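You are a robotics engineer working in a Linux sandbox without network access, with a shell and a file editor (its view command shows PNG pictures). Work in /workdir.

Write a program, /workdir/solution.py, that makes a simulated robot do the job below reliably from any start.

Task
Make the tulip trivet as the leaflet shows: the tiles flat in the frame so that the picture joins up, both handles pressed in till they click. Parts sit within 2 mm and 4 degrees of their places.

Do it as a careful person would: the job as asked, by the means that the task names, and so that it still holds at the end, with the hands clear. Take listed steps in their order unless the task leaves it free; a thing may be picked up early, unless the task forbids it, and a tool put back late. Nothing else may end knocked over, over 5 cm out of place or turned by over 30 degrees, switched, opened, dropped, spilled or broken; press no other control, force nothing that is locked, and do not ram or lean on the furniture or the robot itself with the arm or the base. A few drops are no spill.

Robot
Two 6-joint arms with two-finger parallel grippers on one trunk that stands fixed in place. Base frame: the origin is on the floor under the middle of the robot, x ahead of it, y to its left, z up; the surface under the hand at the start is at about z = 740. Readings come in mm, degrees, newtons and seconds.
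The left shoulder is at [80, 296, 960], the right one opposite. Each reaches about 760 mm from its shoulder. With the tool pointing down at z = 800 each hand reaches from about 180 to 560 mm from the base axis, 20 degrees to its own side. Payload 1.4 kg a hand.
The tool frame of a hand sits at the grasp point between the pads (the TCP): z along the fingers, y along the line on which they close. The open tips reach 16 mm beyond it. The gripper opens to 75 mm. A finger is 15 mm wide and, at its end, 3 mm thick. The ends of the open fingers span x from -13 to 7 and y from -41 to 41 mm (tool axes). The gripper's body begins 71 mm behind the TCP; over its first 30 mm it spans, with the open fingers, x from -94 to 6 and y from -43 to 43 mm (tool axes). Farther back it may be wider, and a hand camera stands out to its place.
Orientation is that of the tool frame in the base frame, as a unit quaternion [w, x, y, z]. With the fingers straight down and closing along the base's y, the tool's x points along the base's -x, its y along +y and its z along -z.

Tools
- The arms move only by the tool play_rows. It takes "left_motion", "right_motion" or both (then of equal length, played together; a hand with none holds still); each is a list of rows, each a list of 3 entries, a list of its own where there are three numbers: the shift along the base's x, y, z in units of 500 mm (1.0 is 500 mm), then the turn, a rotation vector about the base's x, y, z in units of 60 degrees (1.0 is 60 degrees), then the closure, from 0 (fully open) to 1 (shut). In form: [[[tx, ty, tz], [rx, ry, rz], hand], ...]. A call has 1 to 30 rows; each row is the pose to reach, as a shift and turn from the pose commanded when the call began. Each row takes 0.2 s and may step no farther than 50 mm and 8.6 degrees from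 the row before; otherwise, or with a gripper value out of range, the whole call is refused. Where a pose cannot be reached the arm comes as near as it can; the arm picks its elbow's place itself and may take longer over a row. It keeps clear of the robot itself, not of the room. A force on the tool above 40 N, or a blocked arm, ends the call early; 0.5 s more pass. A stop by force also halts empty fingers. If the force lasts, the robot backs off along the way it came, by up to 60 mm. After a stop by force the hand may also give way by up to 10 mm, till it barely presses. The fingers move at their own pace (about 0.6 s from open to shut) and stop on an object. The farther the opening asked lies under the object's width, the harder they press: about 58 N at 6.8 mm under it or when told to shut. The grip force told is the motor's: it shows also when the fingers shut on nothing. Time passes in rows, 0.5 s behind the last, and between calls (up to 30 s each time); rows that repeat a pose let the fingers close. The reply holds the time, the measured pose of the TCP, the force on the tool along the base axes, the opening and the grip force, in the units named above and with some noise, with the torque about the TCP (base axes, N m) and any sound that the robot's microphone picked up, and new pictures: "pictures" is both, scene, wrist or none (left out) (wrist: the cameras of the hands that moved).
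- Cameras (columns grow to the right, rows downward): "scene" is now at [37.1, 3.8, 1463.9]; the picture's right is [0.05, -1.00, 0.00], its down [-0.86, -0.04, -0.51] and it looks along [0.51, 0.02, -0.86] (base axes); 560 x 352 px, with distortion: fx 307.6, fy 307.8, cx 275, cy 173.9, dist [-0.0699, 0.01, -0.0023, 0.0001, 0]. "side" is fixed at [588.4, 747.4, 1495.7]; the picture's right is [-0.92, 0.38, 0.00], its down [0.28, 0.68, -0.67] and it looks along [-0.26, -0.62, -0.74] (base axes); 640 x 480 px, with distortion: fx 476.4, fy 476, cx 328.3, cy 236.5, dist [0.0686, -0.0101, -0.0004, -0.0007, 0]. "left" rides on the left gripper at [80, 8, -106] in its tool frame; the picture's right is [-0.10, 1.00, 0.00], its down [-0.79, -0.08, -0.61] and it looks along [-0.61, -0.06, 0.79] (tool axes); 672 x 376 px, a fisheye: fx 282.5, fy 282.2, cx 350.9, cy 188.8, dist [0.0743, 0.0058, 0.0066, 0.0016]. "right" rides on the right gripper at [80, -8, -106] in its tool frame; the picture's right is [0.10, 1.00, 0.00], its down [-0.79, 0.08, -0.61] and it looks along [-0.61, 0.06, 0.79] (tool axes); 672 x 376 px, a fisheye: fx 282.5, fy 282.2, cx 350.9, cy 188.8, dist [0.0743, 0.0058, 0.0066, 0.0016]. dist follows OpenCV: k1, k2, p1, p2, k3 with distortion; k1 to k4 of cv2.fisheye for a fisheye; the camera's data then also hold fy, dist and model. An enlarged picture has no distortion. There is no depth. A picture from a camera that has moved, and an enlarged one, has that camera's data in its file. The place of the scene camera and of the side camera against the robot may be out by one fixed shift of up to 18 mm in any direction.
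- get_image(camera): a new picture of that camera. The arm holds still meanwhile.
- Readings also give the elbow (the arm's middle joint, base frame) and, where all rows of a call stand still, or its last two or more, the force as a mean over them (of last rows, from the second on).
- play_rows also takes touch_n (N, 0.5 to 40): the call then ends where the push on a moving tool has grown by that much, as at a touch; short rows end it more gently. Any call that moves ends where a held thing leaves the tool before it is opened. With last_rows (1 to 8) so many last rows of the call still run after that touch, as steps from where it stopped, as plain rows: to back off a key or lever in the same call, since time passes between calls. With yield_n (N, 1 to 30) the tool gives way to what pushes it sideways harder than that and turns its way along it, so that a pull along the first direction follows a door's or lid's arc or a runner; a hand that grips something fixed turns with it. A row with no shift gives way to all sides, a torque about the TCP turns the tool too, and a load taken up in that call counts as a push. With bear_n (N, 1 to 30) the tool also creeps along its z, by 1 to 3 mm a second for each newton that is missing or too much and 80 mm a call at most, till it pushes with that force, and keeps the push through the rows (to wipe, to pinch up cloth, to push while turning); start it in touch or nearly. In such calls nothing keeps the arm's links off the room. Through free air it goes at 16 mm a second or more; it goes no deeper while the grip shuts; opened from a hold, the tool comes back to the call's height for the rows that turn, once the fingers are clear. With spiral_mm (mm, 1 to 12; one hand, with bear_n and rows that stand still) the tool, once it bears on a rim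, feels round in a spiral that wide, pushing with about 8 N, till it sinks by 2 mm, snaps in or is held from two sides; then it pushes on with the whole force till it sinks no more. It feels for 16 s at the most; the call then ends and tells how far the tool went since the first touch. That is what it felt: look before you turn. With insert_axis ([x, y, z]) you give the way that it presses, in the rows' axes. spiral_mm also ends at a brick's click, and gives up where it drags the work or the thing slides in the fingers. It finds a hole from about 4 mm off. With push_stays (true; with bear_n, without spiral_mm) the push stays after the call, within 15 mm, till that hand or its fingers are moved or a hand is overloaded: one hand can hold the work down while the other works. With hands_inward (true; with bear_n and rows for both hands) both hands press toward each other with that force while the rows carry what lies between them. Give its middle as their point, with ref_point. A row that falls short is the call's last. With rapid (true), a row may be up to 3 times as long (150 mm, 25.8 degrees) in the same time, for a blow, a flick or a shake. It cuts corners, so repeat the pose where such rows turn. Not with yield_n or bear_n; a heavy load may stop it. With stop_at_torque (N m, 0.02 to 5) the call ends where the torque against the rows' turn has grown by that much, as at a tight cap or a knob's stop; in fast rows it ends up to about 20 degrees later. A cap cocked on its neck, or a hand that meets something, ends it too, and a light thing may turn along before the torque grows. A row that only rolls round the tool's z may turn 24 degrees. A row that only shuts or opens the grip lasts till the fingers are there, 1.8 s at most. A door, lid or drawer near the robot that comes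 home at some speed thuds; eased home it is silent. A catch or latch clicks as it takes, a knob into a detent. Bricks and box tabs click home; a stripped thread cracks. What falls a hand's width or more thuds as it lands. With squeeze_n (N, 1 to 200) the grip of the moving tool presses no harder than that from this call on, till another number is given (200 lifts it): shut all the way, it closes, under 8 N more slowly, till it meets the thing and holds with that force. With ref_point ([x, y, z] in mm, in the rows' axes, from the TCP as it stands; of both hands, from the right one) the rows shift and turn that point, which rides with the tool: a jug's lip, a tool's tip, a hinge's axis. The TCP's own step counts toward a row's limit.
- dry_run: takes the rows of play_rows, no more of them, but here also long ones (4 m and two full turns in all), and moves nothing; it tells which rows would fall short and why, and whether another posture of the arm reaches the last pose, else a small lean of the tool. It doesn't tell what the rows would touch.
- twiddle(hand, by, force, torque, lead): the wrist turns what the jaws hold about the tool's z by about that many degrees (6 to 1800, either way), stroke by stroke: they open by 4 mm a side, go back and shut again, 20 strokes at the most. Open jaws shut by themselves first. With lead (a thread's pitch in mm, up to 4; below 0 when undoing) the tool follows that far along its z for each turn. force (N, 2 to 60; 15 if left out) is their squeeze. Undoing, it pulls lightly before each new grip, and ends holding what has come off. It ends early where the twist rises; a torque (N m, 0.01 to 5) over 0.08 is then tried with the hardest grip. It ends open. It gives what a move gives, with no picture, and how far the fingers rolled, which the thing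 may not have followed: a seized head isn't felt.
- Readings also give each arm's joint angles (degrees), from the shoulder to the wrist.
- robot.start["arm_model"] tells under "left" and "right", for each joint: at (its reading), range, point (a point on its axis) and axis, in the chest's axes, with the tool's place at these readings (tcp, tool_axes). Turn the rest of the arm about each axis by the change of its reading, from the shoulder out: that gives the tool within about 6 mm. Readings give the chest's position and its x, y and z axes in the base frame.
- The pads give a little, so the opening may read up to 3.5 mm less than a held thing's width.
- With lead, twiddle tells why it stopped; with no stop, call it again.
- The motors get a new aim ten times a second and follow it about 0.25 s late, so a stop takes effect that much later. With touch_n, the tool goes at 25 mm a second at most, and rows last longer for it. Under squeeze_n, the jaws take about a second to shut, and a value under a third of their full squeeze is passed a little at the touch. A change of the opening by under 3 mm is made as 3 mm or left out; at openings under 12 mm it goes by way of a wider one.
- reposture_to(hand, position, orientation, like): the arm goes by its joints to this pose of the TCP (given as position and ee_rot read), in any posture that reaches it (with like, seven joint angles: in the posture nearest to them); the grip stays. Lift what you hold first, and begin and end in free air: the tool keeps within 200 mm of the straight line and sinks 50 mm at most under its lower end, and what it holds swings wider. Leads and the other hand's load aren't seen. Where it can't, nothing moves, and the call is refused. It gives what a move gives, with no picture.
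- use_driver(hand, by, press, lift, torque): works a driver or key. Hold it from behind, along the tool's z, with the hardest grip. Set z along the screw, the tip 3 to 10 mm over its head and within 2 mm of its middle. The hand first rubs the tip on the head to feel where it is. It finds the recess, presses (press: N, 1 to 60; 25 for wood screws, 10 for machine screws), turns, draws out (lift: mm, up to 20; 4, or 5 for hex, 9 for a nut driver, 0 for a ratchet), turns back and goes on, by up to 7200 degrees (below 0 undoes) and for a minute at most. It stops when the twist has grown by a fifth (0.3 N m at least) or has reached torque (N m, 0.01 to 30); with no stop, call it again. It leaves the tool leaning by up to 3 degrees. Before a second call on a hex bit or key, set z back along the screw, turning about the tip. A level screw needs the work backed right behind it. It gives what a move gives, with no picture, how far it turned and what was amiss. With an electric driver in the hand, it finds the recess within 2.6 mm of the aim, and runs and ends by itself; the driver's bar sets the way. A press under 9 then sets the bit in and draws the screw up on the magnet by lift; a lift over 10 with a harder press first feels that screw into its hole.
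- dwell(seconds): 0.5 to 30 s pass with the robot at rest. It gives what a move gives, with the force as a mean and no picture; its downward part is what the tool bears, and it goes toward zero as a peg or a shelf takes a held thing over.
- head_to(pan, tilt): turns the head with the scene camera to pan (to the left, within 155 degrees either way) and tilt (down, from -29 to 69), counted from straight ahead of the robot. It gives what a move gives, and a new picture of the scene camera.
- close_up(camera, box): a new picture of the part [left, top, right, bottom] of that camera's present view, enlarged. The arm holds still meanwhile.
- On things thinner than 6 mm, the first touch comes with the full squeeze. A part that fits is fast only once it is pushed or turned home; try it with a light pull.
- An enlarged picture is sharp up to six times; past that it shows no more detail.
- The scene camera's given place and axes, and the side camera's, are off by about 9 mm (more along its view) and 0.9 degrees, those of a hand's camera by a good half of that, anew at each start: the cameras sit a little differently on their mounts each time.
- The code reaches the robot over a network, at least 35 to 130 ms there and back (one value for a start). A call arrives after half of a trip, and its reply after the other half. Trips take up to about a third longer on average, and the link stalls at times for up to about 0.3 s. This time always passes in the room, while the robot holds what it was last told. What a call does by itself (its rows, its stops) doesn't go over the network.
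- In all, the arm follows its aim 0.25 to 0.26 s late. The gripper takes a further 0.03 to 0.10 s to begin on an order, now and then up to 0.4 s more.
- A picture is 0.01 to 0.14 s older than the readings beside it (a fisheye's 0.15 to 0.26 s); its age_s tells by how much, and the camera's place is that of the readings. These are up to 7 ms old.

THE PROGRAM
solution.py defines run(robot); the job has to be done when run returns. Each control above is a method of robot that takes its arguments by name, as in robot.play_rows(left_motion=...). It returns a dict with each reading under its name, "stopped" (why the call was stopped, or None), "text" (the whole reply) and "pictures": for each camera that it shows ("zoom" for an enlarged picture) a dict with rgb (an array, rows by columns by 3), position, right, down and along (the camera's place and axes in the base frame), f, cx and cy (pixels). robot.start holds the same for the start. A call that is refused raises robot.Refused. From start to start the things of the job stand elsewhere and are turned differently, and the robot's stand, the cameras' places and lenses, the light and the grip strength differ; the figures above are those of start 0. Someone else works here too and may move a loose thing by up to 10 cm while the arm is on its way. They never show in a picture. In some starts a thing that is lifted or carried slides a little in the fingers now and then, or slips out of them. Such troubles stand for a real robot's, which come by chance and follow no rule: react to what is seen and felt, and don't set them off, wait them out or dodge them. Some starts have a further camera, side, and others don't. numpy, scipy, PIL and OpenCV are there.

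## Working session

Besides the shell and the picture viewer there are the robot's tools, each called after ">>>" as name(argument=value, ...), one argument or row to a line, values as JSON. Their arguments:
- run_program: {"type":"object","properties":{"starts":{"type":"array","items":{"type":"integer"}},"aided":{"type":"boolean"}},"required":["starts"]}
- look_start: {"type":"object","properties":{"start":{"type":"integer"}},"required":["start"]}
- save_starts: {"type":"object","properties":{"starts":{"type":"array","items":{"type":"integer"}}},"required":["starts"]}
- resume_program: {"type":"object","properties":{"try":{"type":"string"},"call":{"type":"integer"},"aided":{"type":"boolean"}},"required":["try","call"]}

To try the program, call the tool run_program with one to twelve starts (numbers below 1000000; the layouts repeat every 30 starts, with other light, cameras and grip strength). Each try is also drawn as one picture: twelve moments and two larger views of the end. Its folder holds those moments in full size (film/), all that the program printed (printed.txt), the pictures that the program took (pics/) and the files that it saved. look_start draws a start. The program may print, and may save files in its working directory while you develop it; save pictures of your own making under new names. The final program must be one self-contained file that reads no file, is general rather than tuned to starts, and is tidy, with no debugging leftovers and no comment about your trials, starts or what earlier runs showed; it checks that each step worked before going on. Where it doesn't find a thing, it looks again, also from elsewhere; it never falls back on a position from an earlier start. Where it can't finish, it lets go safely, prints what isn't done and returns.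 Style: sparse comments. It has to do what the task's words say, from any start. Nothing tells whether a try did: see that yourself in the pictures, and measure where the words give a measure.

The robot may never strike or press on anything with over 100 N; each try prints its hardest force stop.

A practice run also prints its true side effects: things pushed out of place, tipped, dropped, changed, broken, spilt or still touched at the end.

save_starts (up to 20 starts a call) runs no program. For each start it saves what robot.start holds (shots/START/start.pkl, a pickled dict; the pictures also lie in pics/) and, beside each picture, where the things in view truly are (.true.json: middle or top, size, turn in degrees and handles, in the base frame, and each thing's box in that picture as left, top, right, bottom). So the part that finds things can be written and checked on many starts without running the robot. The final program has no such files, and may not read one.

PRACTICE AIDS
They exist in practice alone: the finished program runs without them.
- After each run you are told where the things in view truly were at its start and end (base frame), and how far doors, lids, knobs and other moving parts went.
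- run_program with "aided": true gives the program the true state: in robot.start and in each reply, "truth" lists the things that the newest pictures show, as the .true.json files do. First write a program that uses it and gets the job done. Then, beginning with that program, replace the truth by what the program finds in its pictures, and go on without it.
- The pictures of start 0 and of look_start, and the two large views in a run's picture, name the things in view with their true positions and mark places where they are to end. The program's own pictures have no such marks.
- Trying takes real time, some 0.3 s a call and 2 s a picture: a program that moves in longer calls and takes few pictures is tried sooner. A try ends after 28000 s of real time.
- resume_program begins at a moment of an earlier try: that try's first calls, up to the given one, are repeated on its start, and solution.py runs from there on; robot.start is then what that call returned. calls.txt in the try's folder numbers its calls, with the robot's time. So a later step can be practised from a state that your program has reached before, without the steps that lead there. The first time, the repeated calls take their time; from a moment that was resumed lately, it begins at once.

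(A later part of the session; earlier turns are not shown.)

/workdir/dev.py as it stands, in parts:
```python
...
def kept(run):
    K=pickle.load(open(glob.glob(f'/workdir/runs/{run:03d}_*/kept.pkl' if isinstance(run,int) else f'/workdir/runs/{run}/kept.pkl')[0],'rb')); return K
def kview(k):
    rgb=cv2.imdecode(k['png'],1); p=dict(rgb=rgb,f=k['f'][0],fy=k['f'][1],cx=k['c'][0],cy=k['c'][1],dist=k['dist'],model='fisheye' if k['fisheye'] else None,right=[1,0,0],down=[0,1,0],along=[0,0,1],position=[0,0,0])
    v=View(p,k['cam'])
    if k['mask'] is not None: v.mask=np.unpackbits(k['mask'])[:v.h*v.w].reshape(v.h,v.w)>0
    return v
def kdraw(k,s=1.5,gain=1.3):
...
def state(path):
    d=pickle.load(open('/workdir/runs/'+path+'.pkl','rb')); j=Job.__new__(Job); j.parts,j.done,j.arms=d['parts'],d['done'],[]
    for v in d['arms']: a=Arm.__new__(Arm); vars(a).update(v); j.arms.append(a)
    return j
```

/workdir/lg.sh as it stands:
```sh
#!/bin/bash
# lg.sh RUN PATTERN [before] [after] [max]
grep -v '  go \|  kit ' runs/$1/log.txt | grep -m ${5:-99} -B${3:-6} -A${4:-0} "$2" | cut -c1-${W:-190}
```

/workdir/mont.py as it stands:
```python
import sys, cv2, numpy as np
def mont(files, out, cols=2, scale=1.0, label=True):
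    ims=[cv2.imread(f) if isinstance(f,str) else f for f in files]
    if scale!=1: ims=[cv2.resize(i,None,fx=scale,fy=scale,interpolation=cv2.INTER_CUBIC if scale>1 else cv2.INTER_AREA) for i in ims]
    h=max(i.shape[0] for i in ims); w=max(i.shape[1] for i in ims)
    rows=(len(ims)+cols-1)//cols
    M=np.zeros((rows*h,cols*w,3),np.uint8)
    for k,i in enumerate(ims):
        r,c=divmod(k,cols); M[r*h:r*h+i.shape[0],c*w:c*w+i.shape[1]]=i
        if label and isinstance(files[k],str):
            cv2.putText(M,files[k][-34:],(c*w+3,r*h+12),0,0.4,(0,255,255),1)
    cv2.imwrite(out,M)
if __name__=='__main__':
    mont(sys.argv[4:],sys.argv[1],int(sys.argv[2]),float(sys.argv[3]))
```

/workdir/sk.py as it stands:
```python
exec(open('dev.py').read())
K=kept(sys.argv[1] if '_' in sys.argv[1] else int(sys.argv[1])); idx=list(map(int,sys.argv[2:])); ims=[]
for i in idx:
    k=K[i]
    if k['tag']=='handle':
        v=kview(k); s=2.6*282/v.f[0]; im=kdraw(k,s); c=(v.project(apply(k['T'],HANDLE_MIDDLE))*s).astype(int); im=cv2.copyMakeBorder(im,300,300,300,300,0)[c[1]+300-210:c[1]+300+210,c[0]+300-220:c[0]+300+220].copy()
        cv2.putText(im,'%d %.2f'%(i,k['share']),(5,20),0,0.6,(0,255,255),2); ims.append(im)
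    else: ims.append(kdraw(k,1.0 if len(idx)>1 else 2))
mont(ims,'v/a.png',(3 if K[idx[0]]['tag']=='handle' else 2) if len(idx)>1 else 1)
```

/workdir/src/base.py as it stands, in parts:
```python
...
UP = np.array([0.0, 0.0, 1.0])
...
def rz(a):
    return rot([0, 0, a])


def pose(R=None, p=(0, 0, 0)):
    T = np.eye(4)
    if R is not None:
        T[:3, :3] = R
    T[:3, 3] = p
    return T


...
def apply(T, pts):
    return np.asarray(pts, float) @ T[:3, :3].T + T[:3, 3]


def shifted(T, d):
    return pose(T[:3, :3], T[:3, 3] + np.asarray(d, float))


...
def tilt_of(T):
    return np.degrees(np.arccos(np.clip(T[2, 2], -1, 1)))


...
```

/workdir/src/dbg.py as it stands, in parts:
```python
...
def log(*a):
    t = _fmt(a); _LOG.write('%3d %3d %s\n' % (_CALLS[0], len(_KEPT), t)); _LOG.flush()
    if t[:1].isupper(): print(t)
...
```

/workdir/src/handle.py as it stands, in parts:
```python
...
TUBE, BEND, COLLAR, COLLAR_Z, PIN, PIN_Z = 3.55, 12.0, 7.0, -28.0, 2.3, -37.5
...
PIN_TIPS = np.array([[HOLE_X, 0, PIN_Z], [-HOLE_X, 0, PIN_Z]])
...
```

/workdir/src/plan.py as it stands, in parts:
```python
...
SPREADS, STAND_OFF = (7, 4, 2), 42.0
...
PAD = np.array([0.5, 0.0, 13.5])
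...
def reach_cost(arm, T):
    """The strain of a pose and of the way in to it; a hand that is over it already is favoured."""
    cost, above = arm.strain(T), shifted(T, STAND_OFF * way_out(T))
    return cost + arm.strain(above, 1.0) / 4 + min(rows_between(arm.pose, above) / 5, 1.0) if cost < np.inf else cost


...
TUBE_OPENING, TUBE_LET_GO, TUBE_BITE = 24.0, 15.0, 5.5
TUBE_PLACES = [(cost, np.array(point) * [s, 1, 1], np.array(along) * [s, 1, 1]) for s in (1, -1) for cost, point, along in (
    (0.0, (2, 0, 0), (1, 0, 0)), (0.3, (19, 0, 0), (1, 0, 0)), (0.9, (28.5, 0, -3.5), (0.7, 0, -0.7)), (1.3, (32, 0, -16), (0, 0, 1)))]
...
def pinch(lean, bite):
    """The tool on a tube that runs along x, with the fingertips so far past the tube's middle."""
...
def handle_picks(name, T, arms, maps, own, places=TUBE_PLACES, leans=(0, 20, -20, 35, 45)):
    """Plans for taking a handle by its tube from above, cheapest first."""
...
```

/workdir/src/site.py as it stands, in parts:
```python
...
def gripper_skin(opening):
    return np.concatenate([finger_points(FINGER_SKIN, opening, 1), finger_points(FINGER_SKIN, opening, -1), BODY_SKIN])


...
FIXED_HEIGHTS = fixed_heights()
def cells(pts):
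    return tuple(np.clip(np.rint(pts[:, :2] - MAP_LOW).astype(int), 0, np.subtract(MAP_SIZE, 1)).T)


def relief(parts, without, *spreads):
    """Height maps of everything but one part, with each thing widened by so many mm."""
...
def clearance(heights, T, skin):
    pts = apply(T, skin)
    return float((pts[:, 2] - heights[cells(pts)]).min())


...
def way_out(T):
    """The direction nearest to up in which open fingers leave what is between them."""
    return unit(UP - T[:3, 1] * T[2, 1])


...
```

```bash
cd /workdir && python3 sk.py 024_start10 56 58 59 60; python3 - <<'E'
exec(open('dev.py').read())
K=kept('024_start10')
for i in (54,56,58,60): a=K[i]['arm']; print(i,a['pose'][:3,3],a['pose'][:3,2],a['q'],a['errors'])
E
sed -n 115,124p runs/024_start10/calls.txt
```

```text
54 [-156.14   56.6     5.63] [-0.4   0.32 -0.86] [45.5  63.71 58.   59.31 32.81 91.73] [-0.13 -0.42  0.08  2.34 -1.99  2.27  8.67 -0.63 -2.76  0.64  0.3   0.9  -0.15 -0.25  0.18  0.15 -0.07 -0.01 -0.08]
56 [-154.39   60.61    7.91] [-0.39  0.32 -0.86] [45.81 63.62 57.4  59.03 32.27 91.71] [-0.12 -0.3   0.16  2.11 -2.    2.28  8.45 -0.67 -1.48  0.69  0.27  0.82 -0.14 -0.49  0.27 -0.09 -0.06 -0.04 -0.  ]
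58 [-16.92 -47.57  35.98] [ 0.35  0.06 -0.94] [ 32.2   56.76  63.91  37.97  -6.21 -27.52] [-0.07 -0.35  0.15  2.18 -2.05  2.24  8.73 -0.88 -1.72  0.75  0.24  0.75 -0.4  -0.37  0.14  0.29 -0.49 -0.14  0.23]
60 [ 26.18 -60.19  44.84] [ 0.34  0.03 -0.94] [ 28.36  68.25  39.27  52.05  -6.51 -29.06] [ 0.02 -0.21  0.34  1.91 -1.95  2.24  8.48 -0.79  0.15  0.66  0.25  0.94 -1.03 -4.39  3.72  0.28  0.19  0.35  0.73]
115 315.7 s get_image
116 317.7 s play_rows
117 322.8 s play_rows
118 327.8 s play_rows
119 332.0 s play_rows
120 332.1 s get_image
121 337.1 s play_rows
122 341.9 s play_rows
123 345.4 s play_rows
124 348.8 s play_rows
```

View /workdir/v/a.png

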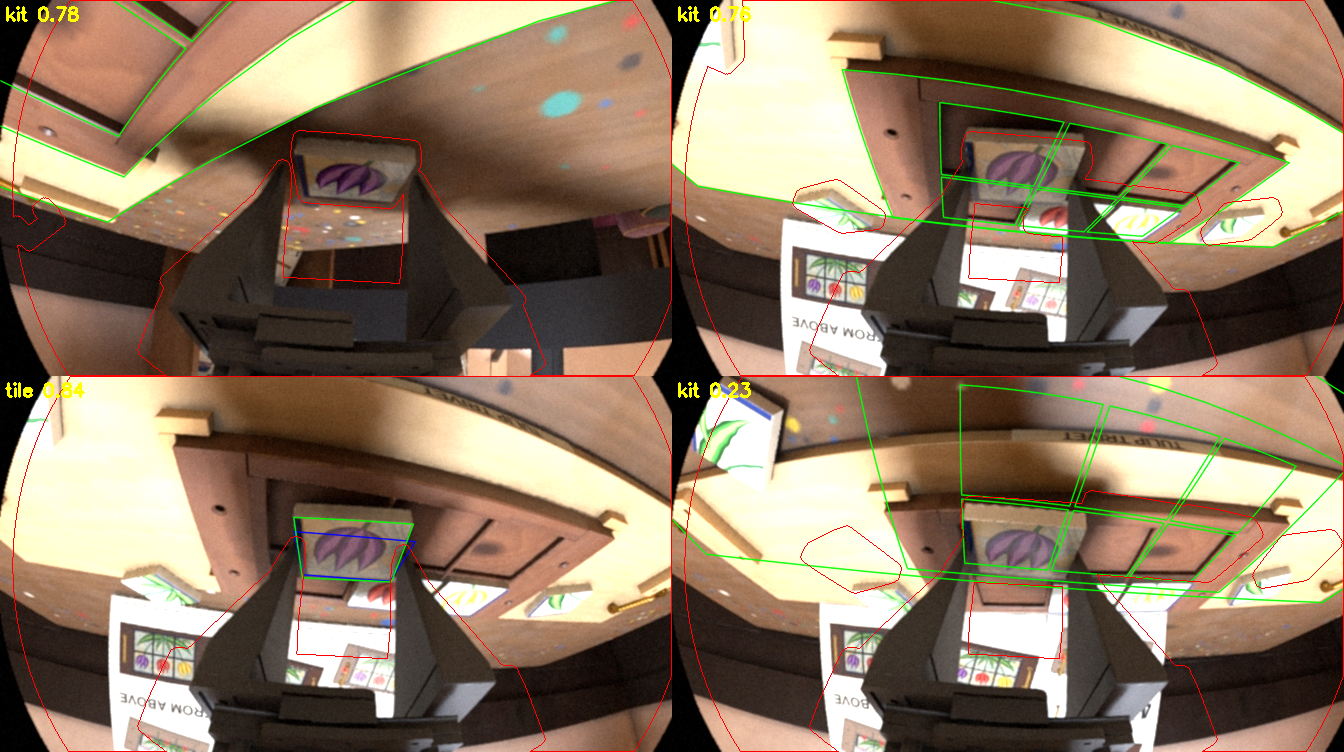

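```bash
cd /workdir && python3 - <<'E'
import re,glob,numpy as np
M=[];S=[]
for f in sorted(glob.glob('runs/02[34]_start*/log.txt')):
    L=open(f).read().split('\n')
    if '024_start10' in f: L=[l for l in L if l and l[:3].strip().isdigit() and int(l[:3])<118]
    for i,l in enumerate(L):
        m=re.match(r'\s*(\d+)\s+\d+\s+go (\w+) \[(.*?)\] \[(.*?)\]',l)
        if m:
            d=np.array(m[3].split(),float); w=np.array(m[4].split(),float); M.append([*d,np.linalg.norm(w)])
            if np.linalg.norm(d)>9 or np.linalg.norm(w)>2.2: print(f[5:16],m[1],m[2],d,w,'|',L[i-1][8:50])
        m=re.match(r'\s*(\d+)\s+\d+\s+kit (\w+) (\S+)',l)
        if m:
            S.append(float(m[3]))
            if S[-1]<0.6: print('   low',f[5:16],l[:60],'|',L[i+1][8:30],'|',L[i+2][8:20])
M=np.array(M); print(len(M),np.percentile(M[:,2],[0.5,2,10,50,90,98,99.5]),np.percentile(S,[0.5,2,10,50]))
E
```

```text
   low 023_start0/ 248 124   kit right 0.56 [-1.42 -3.1 2.06] [-0.24 0.50 0.58] |   spot 1 second handle |   go left [0
023_start3/ 162 right [ -1.8   -1.04 -12.5 ] [-0.76  0.58 -0.05] | plan one-leaf right 3.65 67.00 lean 30.67 
   low 024_start7/ 419 198   kit left 0.54 [-0.87 -0.76 -3.2] [0.39 -2.11 0.09] |   spot 1 first handle  |   go left [0
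   low 024_start7/ 522 243   kit left 0.59 [-0.97 0.74 -0.94] [0.10 -0.30 -0.11 |   spot 1 second handle |   at grip [1
1251 [-6.45  -5.5   -3.3   -0.28   1.7    2.97   3.775] [0.68 0.71 0.8  0.92]
```

```bash
cd /workdir && W=150 ./lg.sh 024_start7 "setback: the fingers" 7 1; echo ======; W=150 ./lg.sh 024_start11 "setback: the fingers\|setback: no grip" 5 2
```

```text
306 150   at grip [0.86 -1.72 -3.3] [0.06 0.04 -0.04]
310 152   spot one-leaf 0.94 [0.05 0.33 0.16] [0.10 0.08 -0.03]
310 152   at grip [-2.01 0.42 -3.1] [0.37 0.84 -0.03]
314 154   spot one-leaf 0.95 [-0.06 -0.16 0.04] [-0.01 0.01 -0.05]
314 154   at grip [-1.60 -0.37 -3.2] [0.34 0.62 0.24]
318 156   spot one-leaf 0.95 [0.02 0.07 -0.06] [0.02 -0.07 0.14]
318 156   at grip [-0.80 0.65 -2.97] [-0.03 0.80 -0.11]
318 156 setback: the fingers do not get round the one-leaf
325 156 survey {'one-le': ([61.0, 209.0, 9.0], 1), 'first ': ([-98.0, 70.0, 2.0], 81), 'second': ([-122.0, -293.0, -6.0], 98)}
--
331 160   at grip [1.00 0.25 -1.58] [-0.30 -0.06 0.03]
335 162   spot one-leaf 0.93 [-0.05 -0.02 -0.01] [0.07 0.09 0.05]
335 162   at grip [-0.14 -0.08 -2.86] [-0.20 0.29 -0.01]
339 164   spot one-leaf 0.93 [-0.01 0.04 0.08] [-0.13 0.07 -0.11]
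339 164   at grip [-0.41 -0.17 -3.1] [0.12 0.15 0.14]
343 166   spot one-leaf 0.93 [-0.15 0.07 -0.02] [0.10 0.09 0.18]
343 166   at grip [-2.88 0.48 -3.1] [-0.11 0.81 -0.19]
343 166 setback: the fingers do not get round the one-leaf
350 166 survey {'one-le': ([61.0, 209.0, 9.0], 1), 'first ': ([-98.0, 70.0, 3.0], 80), 'second': ([-122.0, -292.0, -5.0], 99)}
--
406 194   spot 1 first handle 0.88 True [-5.5 0.17 3.2] [0.41 -0.80 0.66]
406 194   at meeting [-7.7 -1.81 -31.5] [0.38 0.57 -0.49] 30.44
409 196   spot 1 first handle 0.89 True [-0.22 0.01 0.13] [0.01 0.01 -0.00]
409 196   at meeting [-1.82 1.39 -21.7] [0.39 -0.26 0.19] 19.30
412 198   spot 1 first handle 0.92 True [0.28 0.29 0.22] [0.42 0.18 -0.01]
412 198   at meeting [0.16 0.32 -0.07] [-0.14 -0.44 -0.00] 12.58
413 198   gripped 0.00 41.60
413 198 setback: the fingers missed the first handle
420 200   spot 1 first handle 0.98 False [4.8 5.2 0.50] [-2.16 -0.70 -2.54]
--
512 241   spot 1 second handle 0.87 False [-2.72 -9.1 3.6] [0.77 10.2 7.6]
515 241 plan second handle left 5.51 24.00 lean 0.00 [32.0 -3.3 -17.5] False
520 243   spot 1 second handle 0.97 False [-1.09 1.86 1.35] [-0.69 -0.25 1.18]
520 243 plan second handle left 4.53 24.00 lean 0.00 [32.0 -3.3 -17.5] False
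523 245   spot 1 second handle 0.90 False [-1.13 -0.42 -1.39] [1.16 0.43 -0.31]
523 245   at grip [1.22 1.53 0.29] [-0.99 -0.66 0.37]
524 245   gripped 12.50 54.00
524 245 setback: the fingers missed the second handle
532 245 survey {'second': ([-179.0, 33.0, 3.0], 99)}
======
325 182   spot 1 first handle 0.98 False [0.03 0.04 -0.58] [0.07 -0.09 0.04]
325 182   at grip [1.40 -0.75 2.14] [0.36 -0.10 -0.69]
329 184   spot 1 first handle 1.00 False [0.04 -0.06 -0.19] [0.09 -0.16 0.03]
329 184   at grip [1.03 -0.75 2.26] [0.14 -0.24 -0.44]
330 184   gripped 12.60 58.90
330 184 setback: the fingers missed the first handle
337 184 survey {'first ': ([-25.0, -387.0, -1.0], 125), 'second': ([-115.0, 344.0, 1.0], 101)}
337 184 plan first handle right 6.63 24.00 lean 0.00 [32.0 -3.6 -15.7] False
--
416 225   press 22 [-0.84 -0.37 -2.73] [-1.08 0.23 -1.07] [-4.0 -1.10 20.4] snap
416 225 PRESS first handle right 22 [-4.0 -1.10 20.4] snap [1.02 0.21 -8.1]
421 225 plan second handle left 6.77 24.00 lean 20.00 [28.9 -1.29 -3.9] False
425 227   spot 1 second handle 0.86 False [3.3 1.93 -4.4] [1.56 2.55 1.45]
425 227 Room for second handle [-111.5 345.9 -3.4] None
425 227 setback: no grip reaches the second handle
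432 227 survey {'second': ([-115.0, 343.0, 2.0], 102)}
432 227 plan second handle left 7.20 24.00 lean 20.00 [28.9 -1.29 -3.9] False
435 229   spot 1 second handle 0.83 False [3.6 2.28 -5.6] [1.95 3.0 1.95]
435 229 Room for second handle [-111.8 345.8 -3.6] None
435 229 setback: no grip reaches the second handle
442 229 survey {'second': ([-116.0, 343.0, 3.0], 103)}
442 229 plan second handle left 8.49 24.00 lean 20.00 [28.9 -1.30 -3.9] False
```

```bash
cd /workdir && awk '$1>=297 && $1<=318' runs/024_start7/log.txt | cut -c1-130 | head -34; awk '$1>=398 && $1<=413' runs/024_start7/log.txt | cut -c1-150; python3 - <<'E'
exec(open('dev.py').read())
ims=[]
for r,i in (('024_start7',191),('024_start7',197),('024_start7',244),('024_start11',183),('024_start11',226),('024_start11',228)):
    k=kept(r)[i]; v=kview(k); im=kdraw(k,1.0); s=440/max(im.shape[:2]); im=kdraw(k,s); im=cv2.copyMakeBorder(im,0,440-im.shape[0],0,441-im.shape[1],0); ims.append(im); print(r,i,k['tag'],k['M'][:3,3],tilt_of(k['M']))
mont(ims,'v/a.png',3)
E
```

```text
297 142   go left [-0.23 0.16 -3.8] [0.29 0.31 -0.04] [0.05 -1.20 1.13 -1.05 -0.14 1.14]
298 142   kit left 0.92 [-0.01 0.08 0.27] [-0.04 -0.02 -0.05] [0.11 0.07 0.11 0.04 0.08 0.04]
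298 144   spot two-leaf 0.94 [0.02 0.01 0.02] [-0.04 -0.06 0.13]
298 144   at hover [-0.26 0.29 -3.6] [0.22 0.26 0.05] [-35.1 50.5 75.3 40.0 -18.3 -48.9]
301 144   kit left 0.94 [0.85 1.73 -1.54] [0.07 0.07 0.28] [0.14 0.06 0.12 0.03 0.09 0.03]
301 146   spot two-leaf 0.98 [0.12 -0.27 0.04] [0.06 -0.29 -0.32]
301 146 seat two-leaf left 5 [-0.26 0.29 -3.6] -> [0.12 -0.27 0.04] [0.06 -0.29 -0.32] True
301 146 plan one-leaf left 4.29 67.00 lean 9.76 [0.00 0.00 -3.6] True
302 146   go left [0.18 -1.17 -5.5] [0.11 0.72 0.29] [0.06 -1.20 1.20 -1.12 -0.15 1.16]
303 146   go left [-0.14 -0.66 -5.7] [-0.03 0.68 0.03] [0.08 -1.20 1.20 -1.20 -0.12 1.01]
304 146   kit left 0.96 [-1.11 0.48 1.75] [-0.21 -0.54 -0.05] [0.37 0.30 0.37 0.08 0.19 0.06]
304 148   spot one-leaf 0.97 [-0.85 0.06 1.03] [-0.67 0.83 -0.19]
304 148 plan one-leaf left 3.39 67.00 lean 10.17 [0.00 0.00 -3.6] True
305 148   go left [0.92 -1.31 -2.97] [0.37 0.17 -0.18] [0.08 -1.20 1.20 -1.20 -0.01 0.99]
306 148   kit left 0.93 [0.12 0.28 0.04] [-0.05 -0.06 0.07] [0.32 0.44 0.37 0.10 0.19 0.08]
306 150   spot one-leaf 0.94 [0.16 0.52 0.28] [0.30 0.11 -0.11]
306 150   at grip [0.86 -1.72 -3.3] [0.06 0.04 -0.04]
307 150   go left [0.19 -1.42 -3.2] [0.26 0.31 -0.06] [0.16 -1.20 1.20 -1.20 -0.13 0.99]
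308 150   go left [-0.78 -0.52 -3.00] [0.47 0.58 -0.02] [0.24 -1.20 1.20 -1.20 -0.20 0.94]
309 150   go left [-1.86 0.79 -2.92] [0.43 0.90 -0.05] [0.30 -1.20 1.20 -1.20 -0.30 0.88]
310 150   kit left 0.92 [-0.17 -0.13 0.04] [0.07 -0.01 -0.02] [0.32 0.47 0.36 0.10 0.19 0.09]
310 152   spot one-leaf 0.94 [0.05 0.33 0.16] [0.10 0.08 -0.03]
310 152   at grip [-2.01 0.42 -3.1] [0.37 0.84 -0.03]
311 152   go left [0.14 1.02 -3.1] [0.12 0.33 0.02] [0.31 -1.20 1.20 -1.20 -0.34 0.90]
312 152   go left [-1.14 -0.28 -3.3] [0.16 0.57 -0.00] [0.27 -1.20 1.20 -1.20 -0.34 0.93]
313 152   go left [-1.64 -0.68 -3.2] [0.32 0.60 0.16] [0.29 -1.20 1.20 -1.20 -0.33 0.91]
314 152   kit left 0.93 [-0.13 0.51 0.25] [0.00 -0.04 0.09] [0.33 0.46 0.35 0.10 0.19 0.09]
314 154   spot one-leaf 0.95 [-0.06 -0.16 0.04] [-0.01 0.01 -0.05]
314 154   at grip [-1.60 -0.37 -3.2] [0.34 0.62 0.24]
315 154   go left [-1.29 0.52 -3.3] [0.35 0.60 -0.08] [0.36 -1.20 1.20 -1.20 -0.38 0.78]
316 154   go left [-1.19 0.33 -3.2] [0.25 0.69 0.17] [0.37 -1.20 1.20 -1.20 -0.43 0.80]
317 154   go left [-0.79 0.73 -3.1] [0.01 0.73 0.06] [0.38 -1.20 1.20 -1.20 -0.44 0.73]
318 154   kit left 0.92 [-0.12 0.11 0.22] [-0.02 -0.08 -0.04] [0.31 0.46 0.35 0.09 0.18 0.08]
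318 156   spot one-leaf 0.95 [0.02 0.07 -0.06] [0.02 -0.07 0.14]
398 190   spot 1 first handle 0.97 False [0.62 -1.30 2.90] [7.8 -1.19 1.37]
399 190   go left [-1.97 3.5 -6.3] [1.21 0.51 0.24] [-0.18 -1.20 0.73 -0.18 0.79 1.03]
400 190   go left [-2.08 2.62 -5.9] [1.08 0.51 -0.30] [-0.15 -1.20 0.69 -0.44 0.58 1.06]
401 190   kit left 0.98 [1.17 0.00 0.78] [0.34 -0.01 0.40] [2.13 4.0 2.30 0.37 0.70 0.83]
402 192   spot 1 first handle 0.80 False [5.7 -6.7 -0.44] [1.47 2.31 3.0]
404 192   go right [1.00 0.82 1.34] [0.42 -0.02 -0.08] [0.02 -0.31 -0.28 0.09 0.03 -0.07]
405 192   kit right 0.92 [4.0 0.38 -1.84] [1.13 0.21 0.95] [0.51 0.30 0.44 0.13 0.17 0.13]
406 194   spot 1 first handle 0.88 True [-5.5 0.17 3.2] [0.41 -0.80 0.66]
406 194   at meeting [-7.7 -1.81 -31.5] [0.38 0.57 -0.49] 30.44
408 194   kit right 0.90 [1.30 -1.06 -1.61] [0.37 0.41 0.44] [0.64 0.39 0.51 0.16 0.16 0.18]
409 196   spot 1 first handle 0.89 True [-0.22 0.01 0.13] [0.01 0.01 -0.00]
409 196   at meeting [-1.82 1.39 -21.7] [0.39 -0.26 0.19] 19.30
411 196   kit right 0.70 [2.50 0.47 -1.86] [-0.18 -0.65 -0.10] [0.87 0.44 0.85 0.11 0.21 0.17]
412 198   spot 1 first handle 0.92 True [0.28 0.29 0.22] [0.42 0.18 -0.01]
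412 198   at meeting [0.16 0.32 -0.07] [-0.14 -0.44 -0.00] 12.58
413 198   gripped 0.00 41.60
413 198 setback: the fingers missed the first handle
024_start7 191 handle [-139.83  -20.83   48.26] 53.44539944357297
024_start7 197 handle [-145.43  -18.68   50.4 ] 54.13259689561026
024_start7 244 handle [-175.18   32.43   -9.49] 97.30435507163352
024_start11 183 handle [ -18.58 -392.4    -7.62] 124.29877992076067
024_start11 226 handle [-111.52  345.87   -3.43] 98.84805472851637
024_start11 228 handle [-111.78  345.77   -3.64] 98.78219906264016
```

View /workdir/v/a.png

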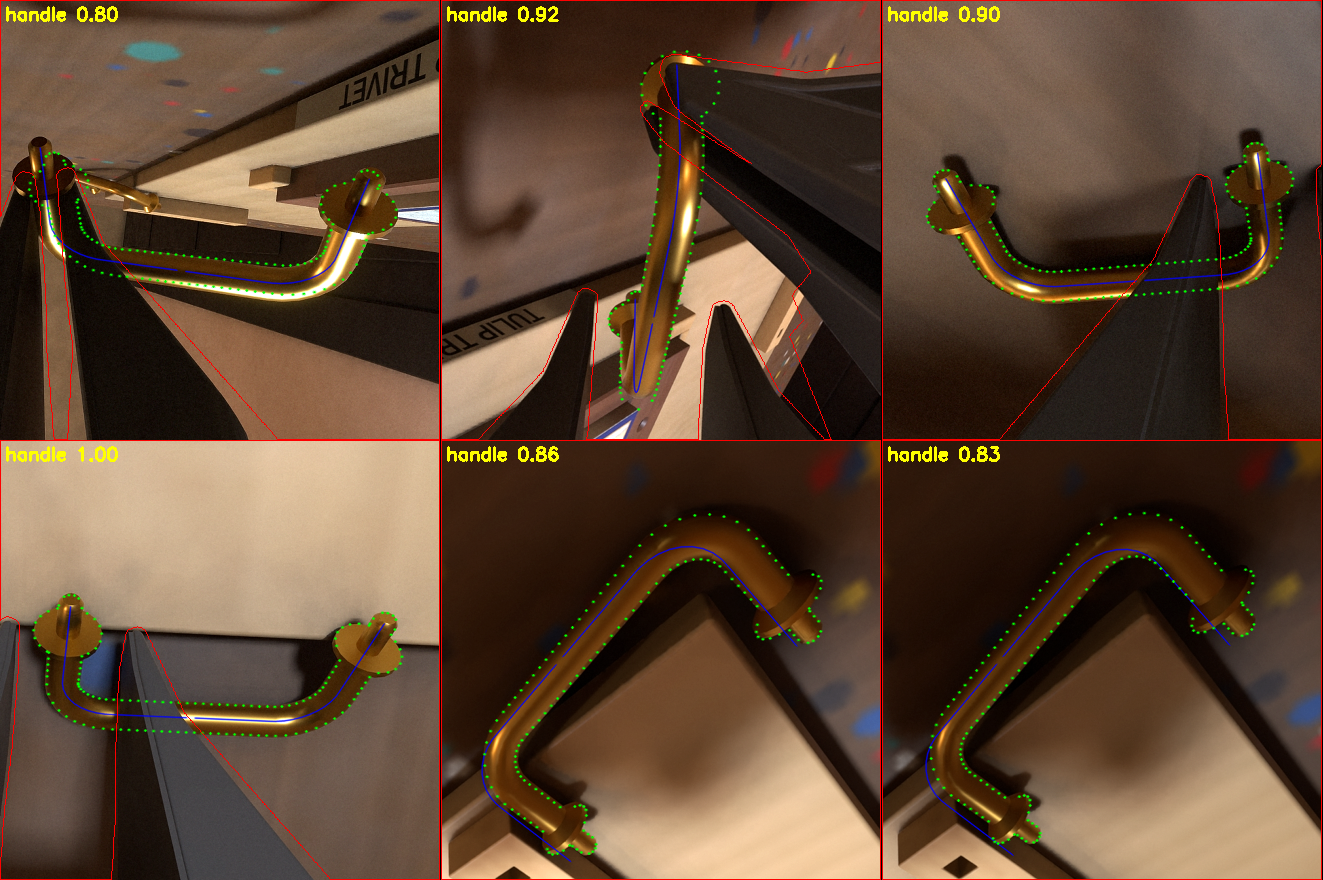

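```bash
cd /workdir && grep 'go right\|reply' runs/024_start10/log.txt | head -22 | cut -c1-130; python3 - <<'E'
exec(open('dev.py').read())
j=state('024_start11/state425'); name='second handle'; T=j.parts[name]; print(T[:3,3], apply(T,PIN_TIPS), apply(T,[[32,0,-12],[20,0,0],[-20,0,0],[-32,0,-12]]))
maps=relief(j.parts,name,*SPREADS); own=relief({name:T},None,2)[0]
picks=handle_picks(name,T,j.arms,maps,own); print(len(picks))
for p in picks[:6]: print(p.cost,p.arm.hand,apply(p.grip,PAD),p.opening)
for extra, point, along in TUBE_PLACES:
    p, d = apply(T, point), T[:3, :3] @ along
    raised = shifted(T, np.clip(FIXED_HEIGHTS[cells(p[None])][0] + TUBE - p[2], 0, 3.0) * UP); out=[]
    for flip, lean in itertools.product((0, 180), (0,20,-20)):
        tool = pose(rz(np.degrees(np.arctan2(d[1], d[0])) + flip), apply(raised, point)) @ pinch(lean, TUBE_BITE)
        if min(reach_cost(a,tool) for a in j.arms)<np.inf:
            out.append([round(max(-clearance(m, shifted(tool, k * way_out(tool)), gripper_skin(o)) for k in (0, 8)),1) for m,o in ((maps[1],18),(maps[2],16),(own,16))])
    print(point,p,'%.2f'%d[2],out)
E
```

```text
 14   4   go right [-1.79 0.08 -1.44] [-0.13 0.22 0.07] [0.00 -0.10 -0.20 0.00 0.00 0.00]
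 17   6   go right [1.12 0.44 0.17] [0.27 -0.19 -0.02] [-0.04 -0.08 -0.38 0.06 0.03 0.01]
 19   7   go right [-0.68 0.65 0.79] [-0.13 0.02 0.12] [-0.01 -0.06 -0.39 0.17 -0.02 -0.01]
 21   8   go right [-1.58 -2.22 -4.3] [-0.54 0.24 -0.27] [-0.07 -0.04 -0.34 0.07 0.03 -0.01]
 22   8   go right [-0.69 -1.18 -3.8] [-0.46 0.33 0.18] [-0.10 -0.07 -0.59 0.12 0.13 0.10]
 31  14   reply play_rows stopped in row 7 (left hand): the held thing left the tool; the commanded pose is now the measured one
 59  24   go right [3.6 -4.4 -1.16] [-0.84 -0.53 0.39] [-0.09 -0.25 -0.48 -0.04 0.06 0.03]
 60  24   go right [0.32 -3.4 -0.98] [-0.52 -0.16 0.34] [-0.00 -0.50 -0.12 0.06 0.29 -0.31]
 62  26   go right [1.26 -1.63 0.10] [-0.18 -0.15 0.05] [0.08 -0.48 -0.26 0.22 0.41 -0.59]
 64  28   go right [-0.66 -1.66 -0.63] [-0.24 0.08 0.13] [0.13 -0.58 -0.07 0.19 0.46 -0.68]
 65  28   go right [0.71 -0.65 1.33] [-0.15 -0.03 0.36] [0.17 -0.55 -0.18 0.23 0.52 -0.80]
 69  30   go right [-1.70 -2.86 -1.83] [-0.25 1.09 -0.24] [0.18 -0.61 0.05 0.06 0.52 -0.96]
 71  32   go right [-2.00 -2.64 -1.07] [-0.17 0.54 0.02] [0.32 -0.73 0.12 -0.25 0.27 -0.99]
110  52   go right [-0.41 -1.41 1.47] [1.22 -0.60 -0.29] [0.39 -0.69 -0.07 -0.28 0.15 -1.06]
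112  54   go right [-1.54 -1.98 -1.89] [-0.40 0.83 -0.23] [0.39 -0.69 -0.07 -0.28 0.15 -1.06]
114  56   go right [0.51 1.25 0.87] [0.13 -0.12 0.08] [0.44 -0.88 0.09 -0.59 0.02 -1.03]
118  58   go right [-42.1 13.6 -3.0] [1.79 8.4 4.3] [0.42 -0.91 0.25 -0.64 0.01 -1.04]
119  58   go right [-38.9 12.7 -9.2] [0.30 9.0 3.6] [0.42 -0.91 0.25 -0.64 0.01 -1.04]
121  60   go right [78.2 -28.5 -3.0] [-3.8 -15.7 -7.4] [0.42 -0.91 0.25 -0.64 0.01 -1.04]
122  60   go right [-0.72 1.92 4.3] [0.72 -0.38 -0.16] [0.42 -0.91 0.25 -0.64 0.01 -1.04]
123  60   go right [2.38 1.93 10.1] [0.94 -0.74 -0.17] [0.40 -0.39 -0.45 -0.21 -0.12 -0.89]
124  60   go right [0.60 1.67 0.89] [0.45 -0.17 0.00] [0.43 0.05 -0.47 -0.19 -0.28 -0.80]
[-111.52  345.87   -3.43] [[-71.61 319.36   8.15]
 [-77.95 381.97  -3.48]] [[ -96.59  316.1     4.23]
 [-109.54  326.31    0.2 ]
 [-113.5   365.44   -7.07]
 [-102.93  378.71   -7.4 ]]
0
[2 0 0] [-111.32  343.92   -3.07] 0.18 [[8.6, 8.6, 8.6], [8.6, 8.6, 8.6], [8.6, 8.6, 8.6], [8.6, 8.6, 8.6], [8.6, 8.6, 8.6], [8.6, 8.6, 8.6]]
[19  0  0] [-109.64  327.28    0.02] 0.18 [[5.5, 5.5, 5.8], [5.5, 5.5, 5.5], [9.9, 8.0, 8.0], [5.5, 5.5, 12.6], [5.5, 5.5, 6.1], [5.5, 5.5, 10.6]]
[28.5  0.  -3.5] [-105.27  318.44    2.29] 0.23 [[3.2, 3.2, 5.8], [3.2, 3.2, 4.1], [5.7, 5.7, 7.3]]
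[ 32   0 -16] [-92.67 316.61   4.85] -0.15 [[12.7, 12.7, 12.7], [12.7, 12.7, 12.7], [12.7, 12.7, 12.7]]
[-2  0  0] [-111.72  347.83   -3.8 ] -0.18 [[9.3, 9.3, 9.3], [9.3, 9.3, 9.3], [9.3, 9.3, 9.3], [9.3, 9.3, 9.3], [9.3, 9.3, 9.3], [9.3, 9.3, 9.3]]
[-19   0   0] [-113.4   364.46   -6.89] -0.18 [[12.4, 12.4, 12.4], [12.4, 12.4, 12.4], [12.4, 12.4, 12.4], [12.4, 11.7, 11.7], [12.4, 10.0, 10.0], [12.4, 11.7, 11.7]]
[-28.5   0.   -3.5] [-110.92  374.2    -8.08] -0.02 [[13.6, 12.9, 12.9], [13.6, 12.0, 12.0], [13.6, 12.9, 12.9]]
[-32   0 -16] [-99.01 379.22  -6.79] -0.15 [[12.3, 12.3, 12.3], [12.3, 12.3, 12.3], [12.3, 12.3, 12.3]]
```

```bash
cd /workdir && sed -n '/^def stiffness_of/,$p' src/edges.py; grep -n "fit_handle\|best_handle" src/*.py | grep -v "^src/e[0-9]" | cut -c1-60
```

```text
def stiffness_of(mm, degrees, axes=np.eye(3)):
    """The weight of a belief that holds within so many mm and degrees along these axes."""
    A = np.kron(np.eye(2), axes)
    return A @ np.diag(1 / np.concatenate([np.broadcast_to(mm, 3), np.broadcast_to(degrees, 3)]) ** 2) @ A.T


def settle(T, terms, sigma, prior=None, pivot=(0, 0, 0), rounds=4):
    """Robust pose that puts model points on the edges found.

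    terms: (view, points, pixels, normals, weights); prior: (pose, stiffness).
    """
    P = pose(None, pivot)
    steps = np.diag([0.1] * 3 + [0.05] * 3)

    def misfit(M):
        return np.concatenate([((v.project(p, M) - uv) * n).sum(1) for v, p, uv, n, _ in terms])

    def moved(x):
        return nudged(T @ P, x) @ inv(P)

    weight = np.concatenate([t[4] for t in terms])
    for k in range(rounds):
        r = misfit(T)
        J = np.stack([(misfit(moved(d)) - r) / d.sum() for d in steps], 1)
        s = sigma * (2.0 if k == 0 else 1.0)
        w = weight / (1 + (r / s) ** 2) ** 2 / s ** 2
        H, g = J.T @ (J * w[:, None]) + 1e-3 * np.eye(6), J.T @ (w * r)
        if prior is not None:
            H, g = H + prior[1], g + prior[1] @ np.concatenate(gap(prior[0] @ P, T @ P))
        T = moved(-np.linalg.solve(H, g))
    return T, misfit(T), H
src/handle.py:71:def fit_handle(views, T, reaches=(4.0, 2.5,
src/handle.py:118:def best_handle(view, starts):
src/handle.py:119:    return max((fit_handle([view], T, sure
src/handle.py:152:    best = best_handle(view, [T for _, T i
src/handle.py:155:        best = max(best, best_handle(view,
src/job.py:97:        M, share, _ = fit_handle([view], T)
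src/job.py:99:            M, share, _ = best_handle(view, lo
src/job.py:102:            M, share, _ = best_handle(view, [
src/job.py:107:        M, share, _ = fit_handle(views[:1], M
src/job.py:109:            M, share, _ = best_handle(views[0
src/job.py:111:            M = fit_handle(views, M, (2.5, 1.
```

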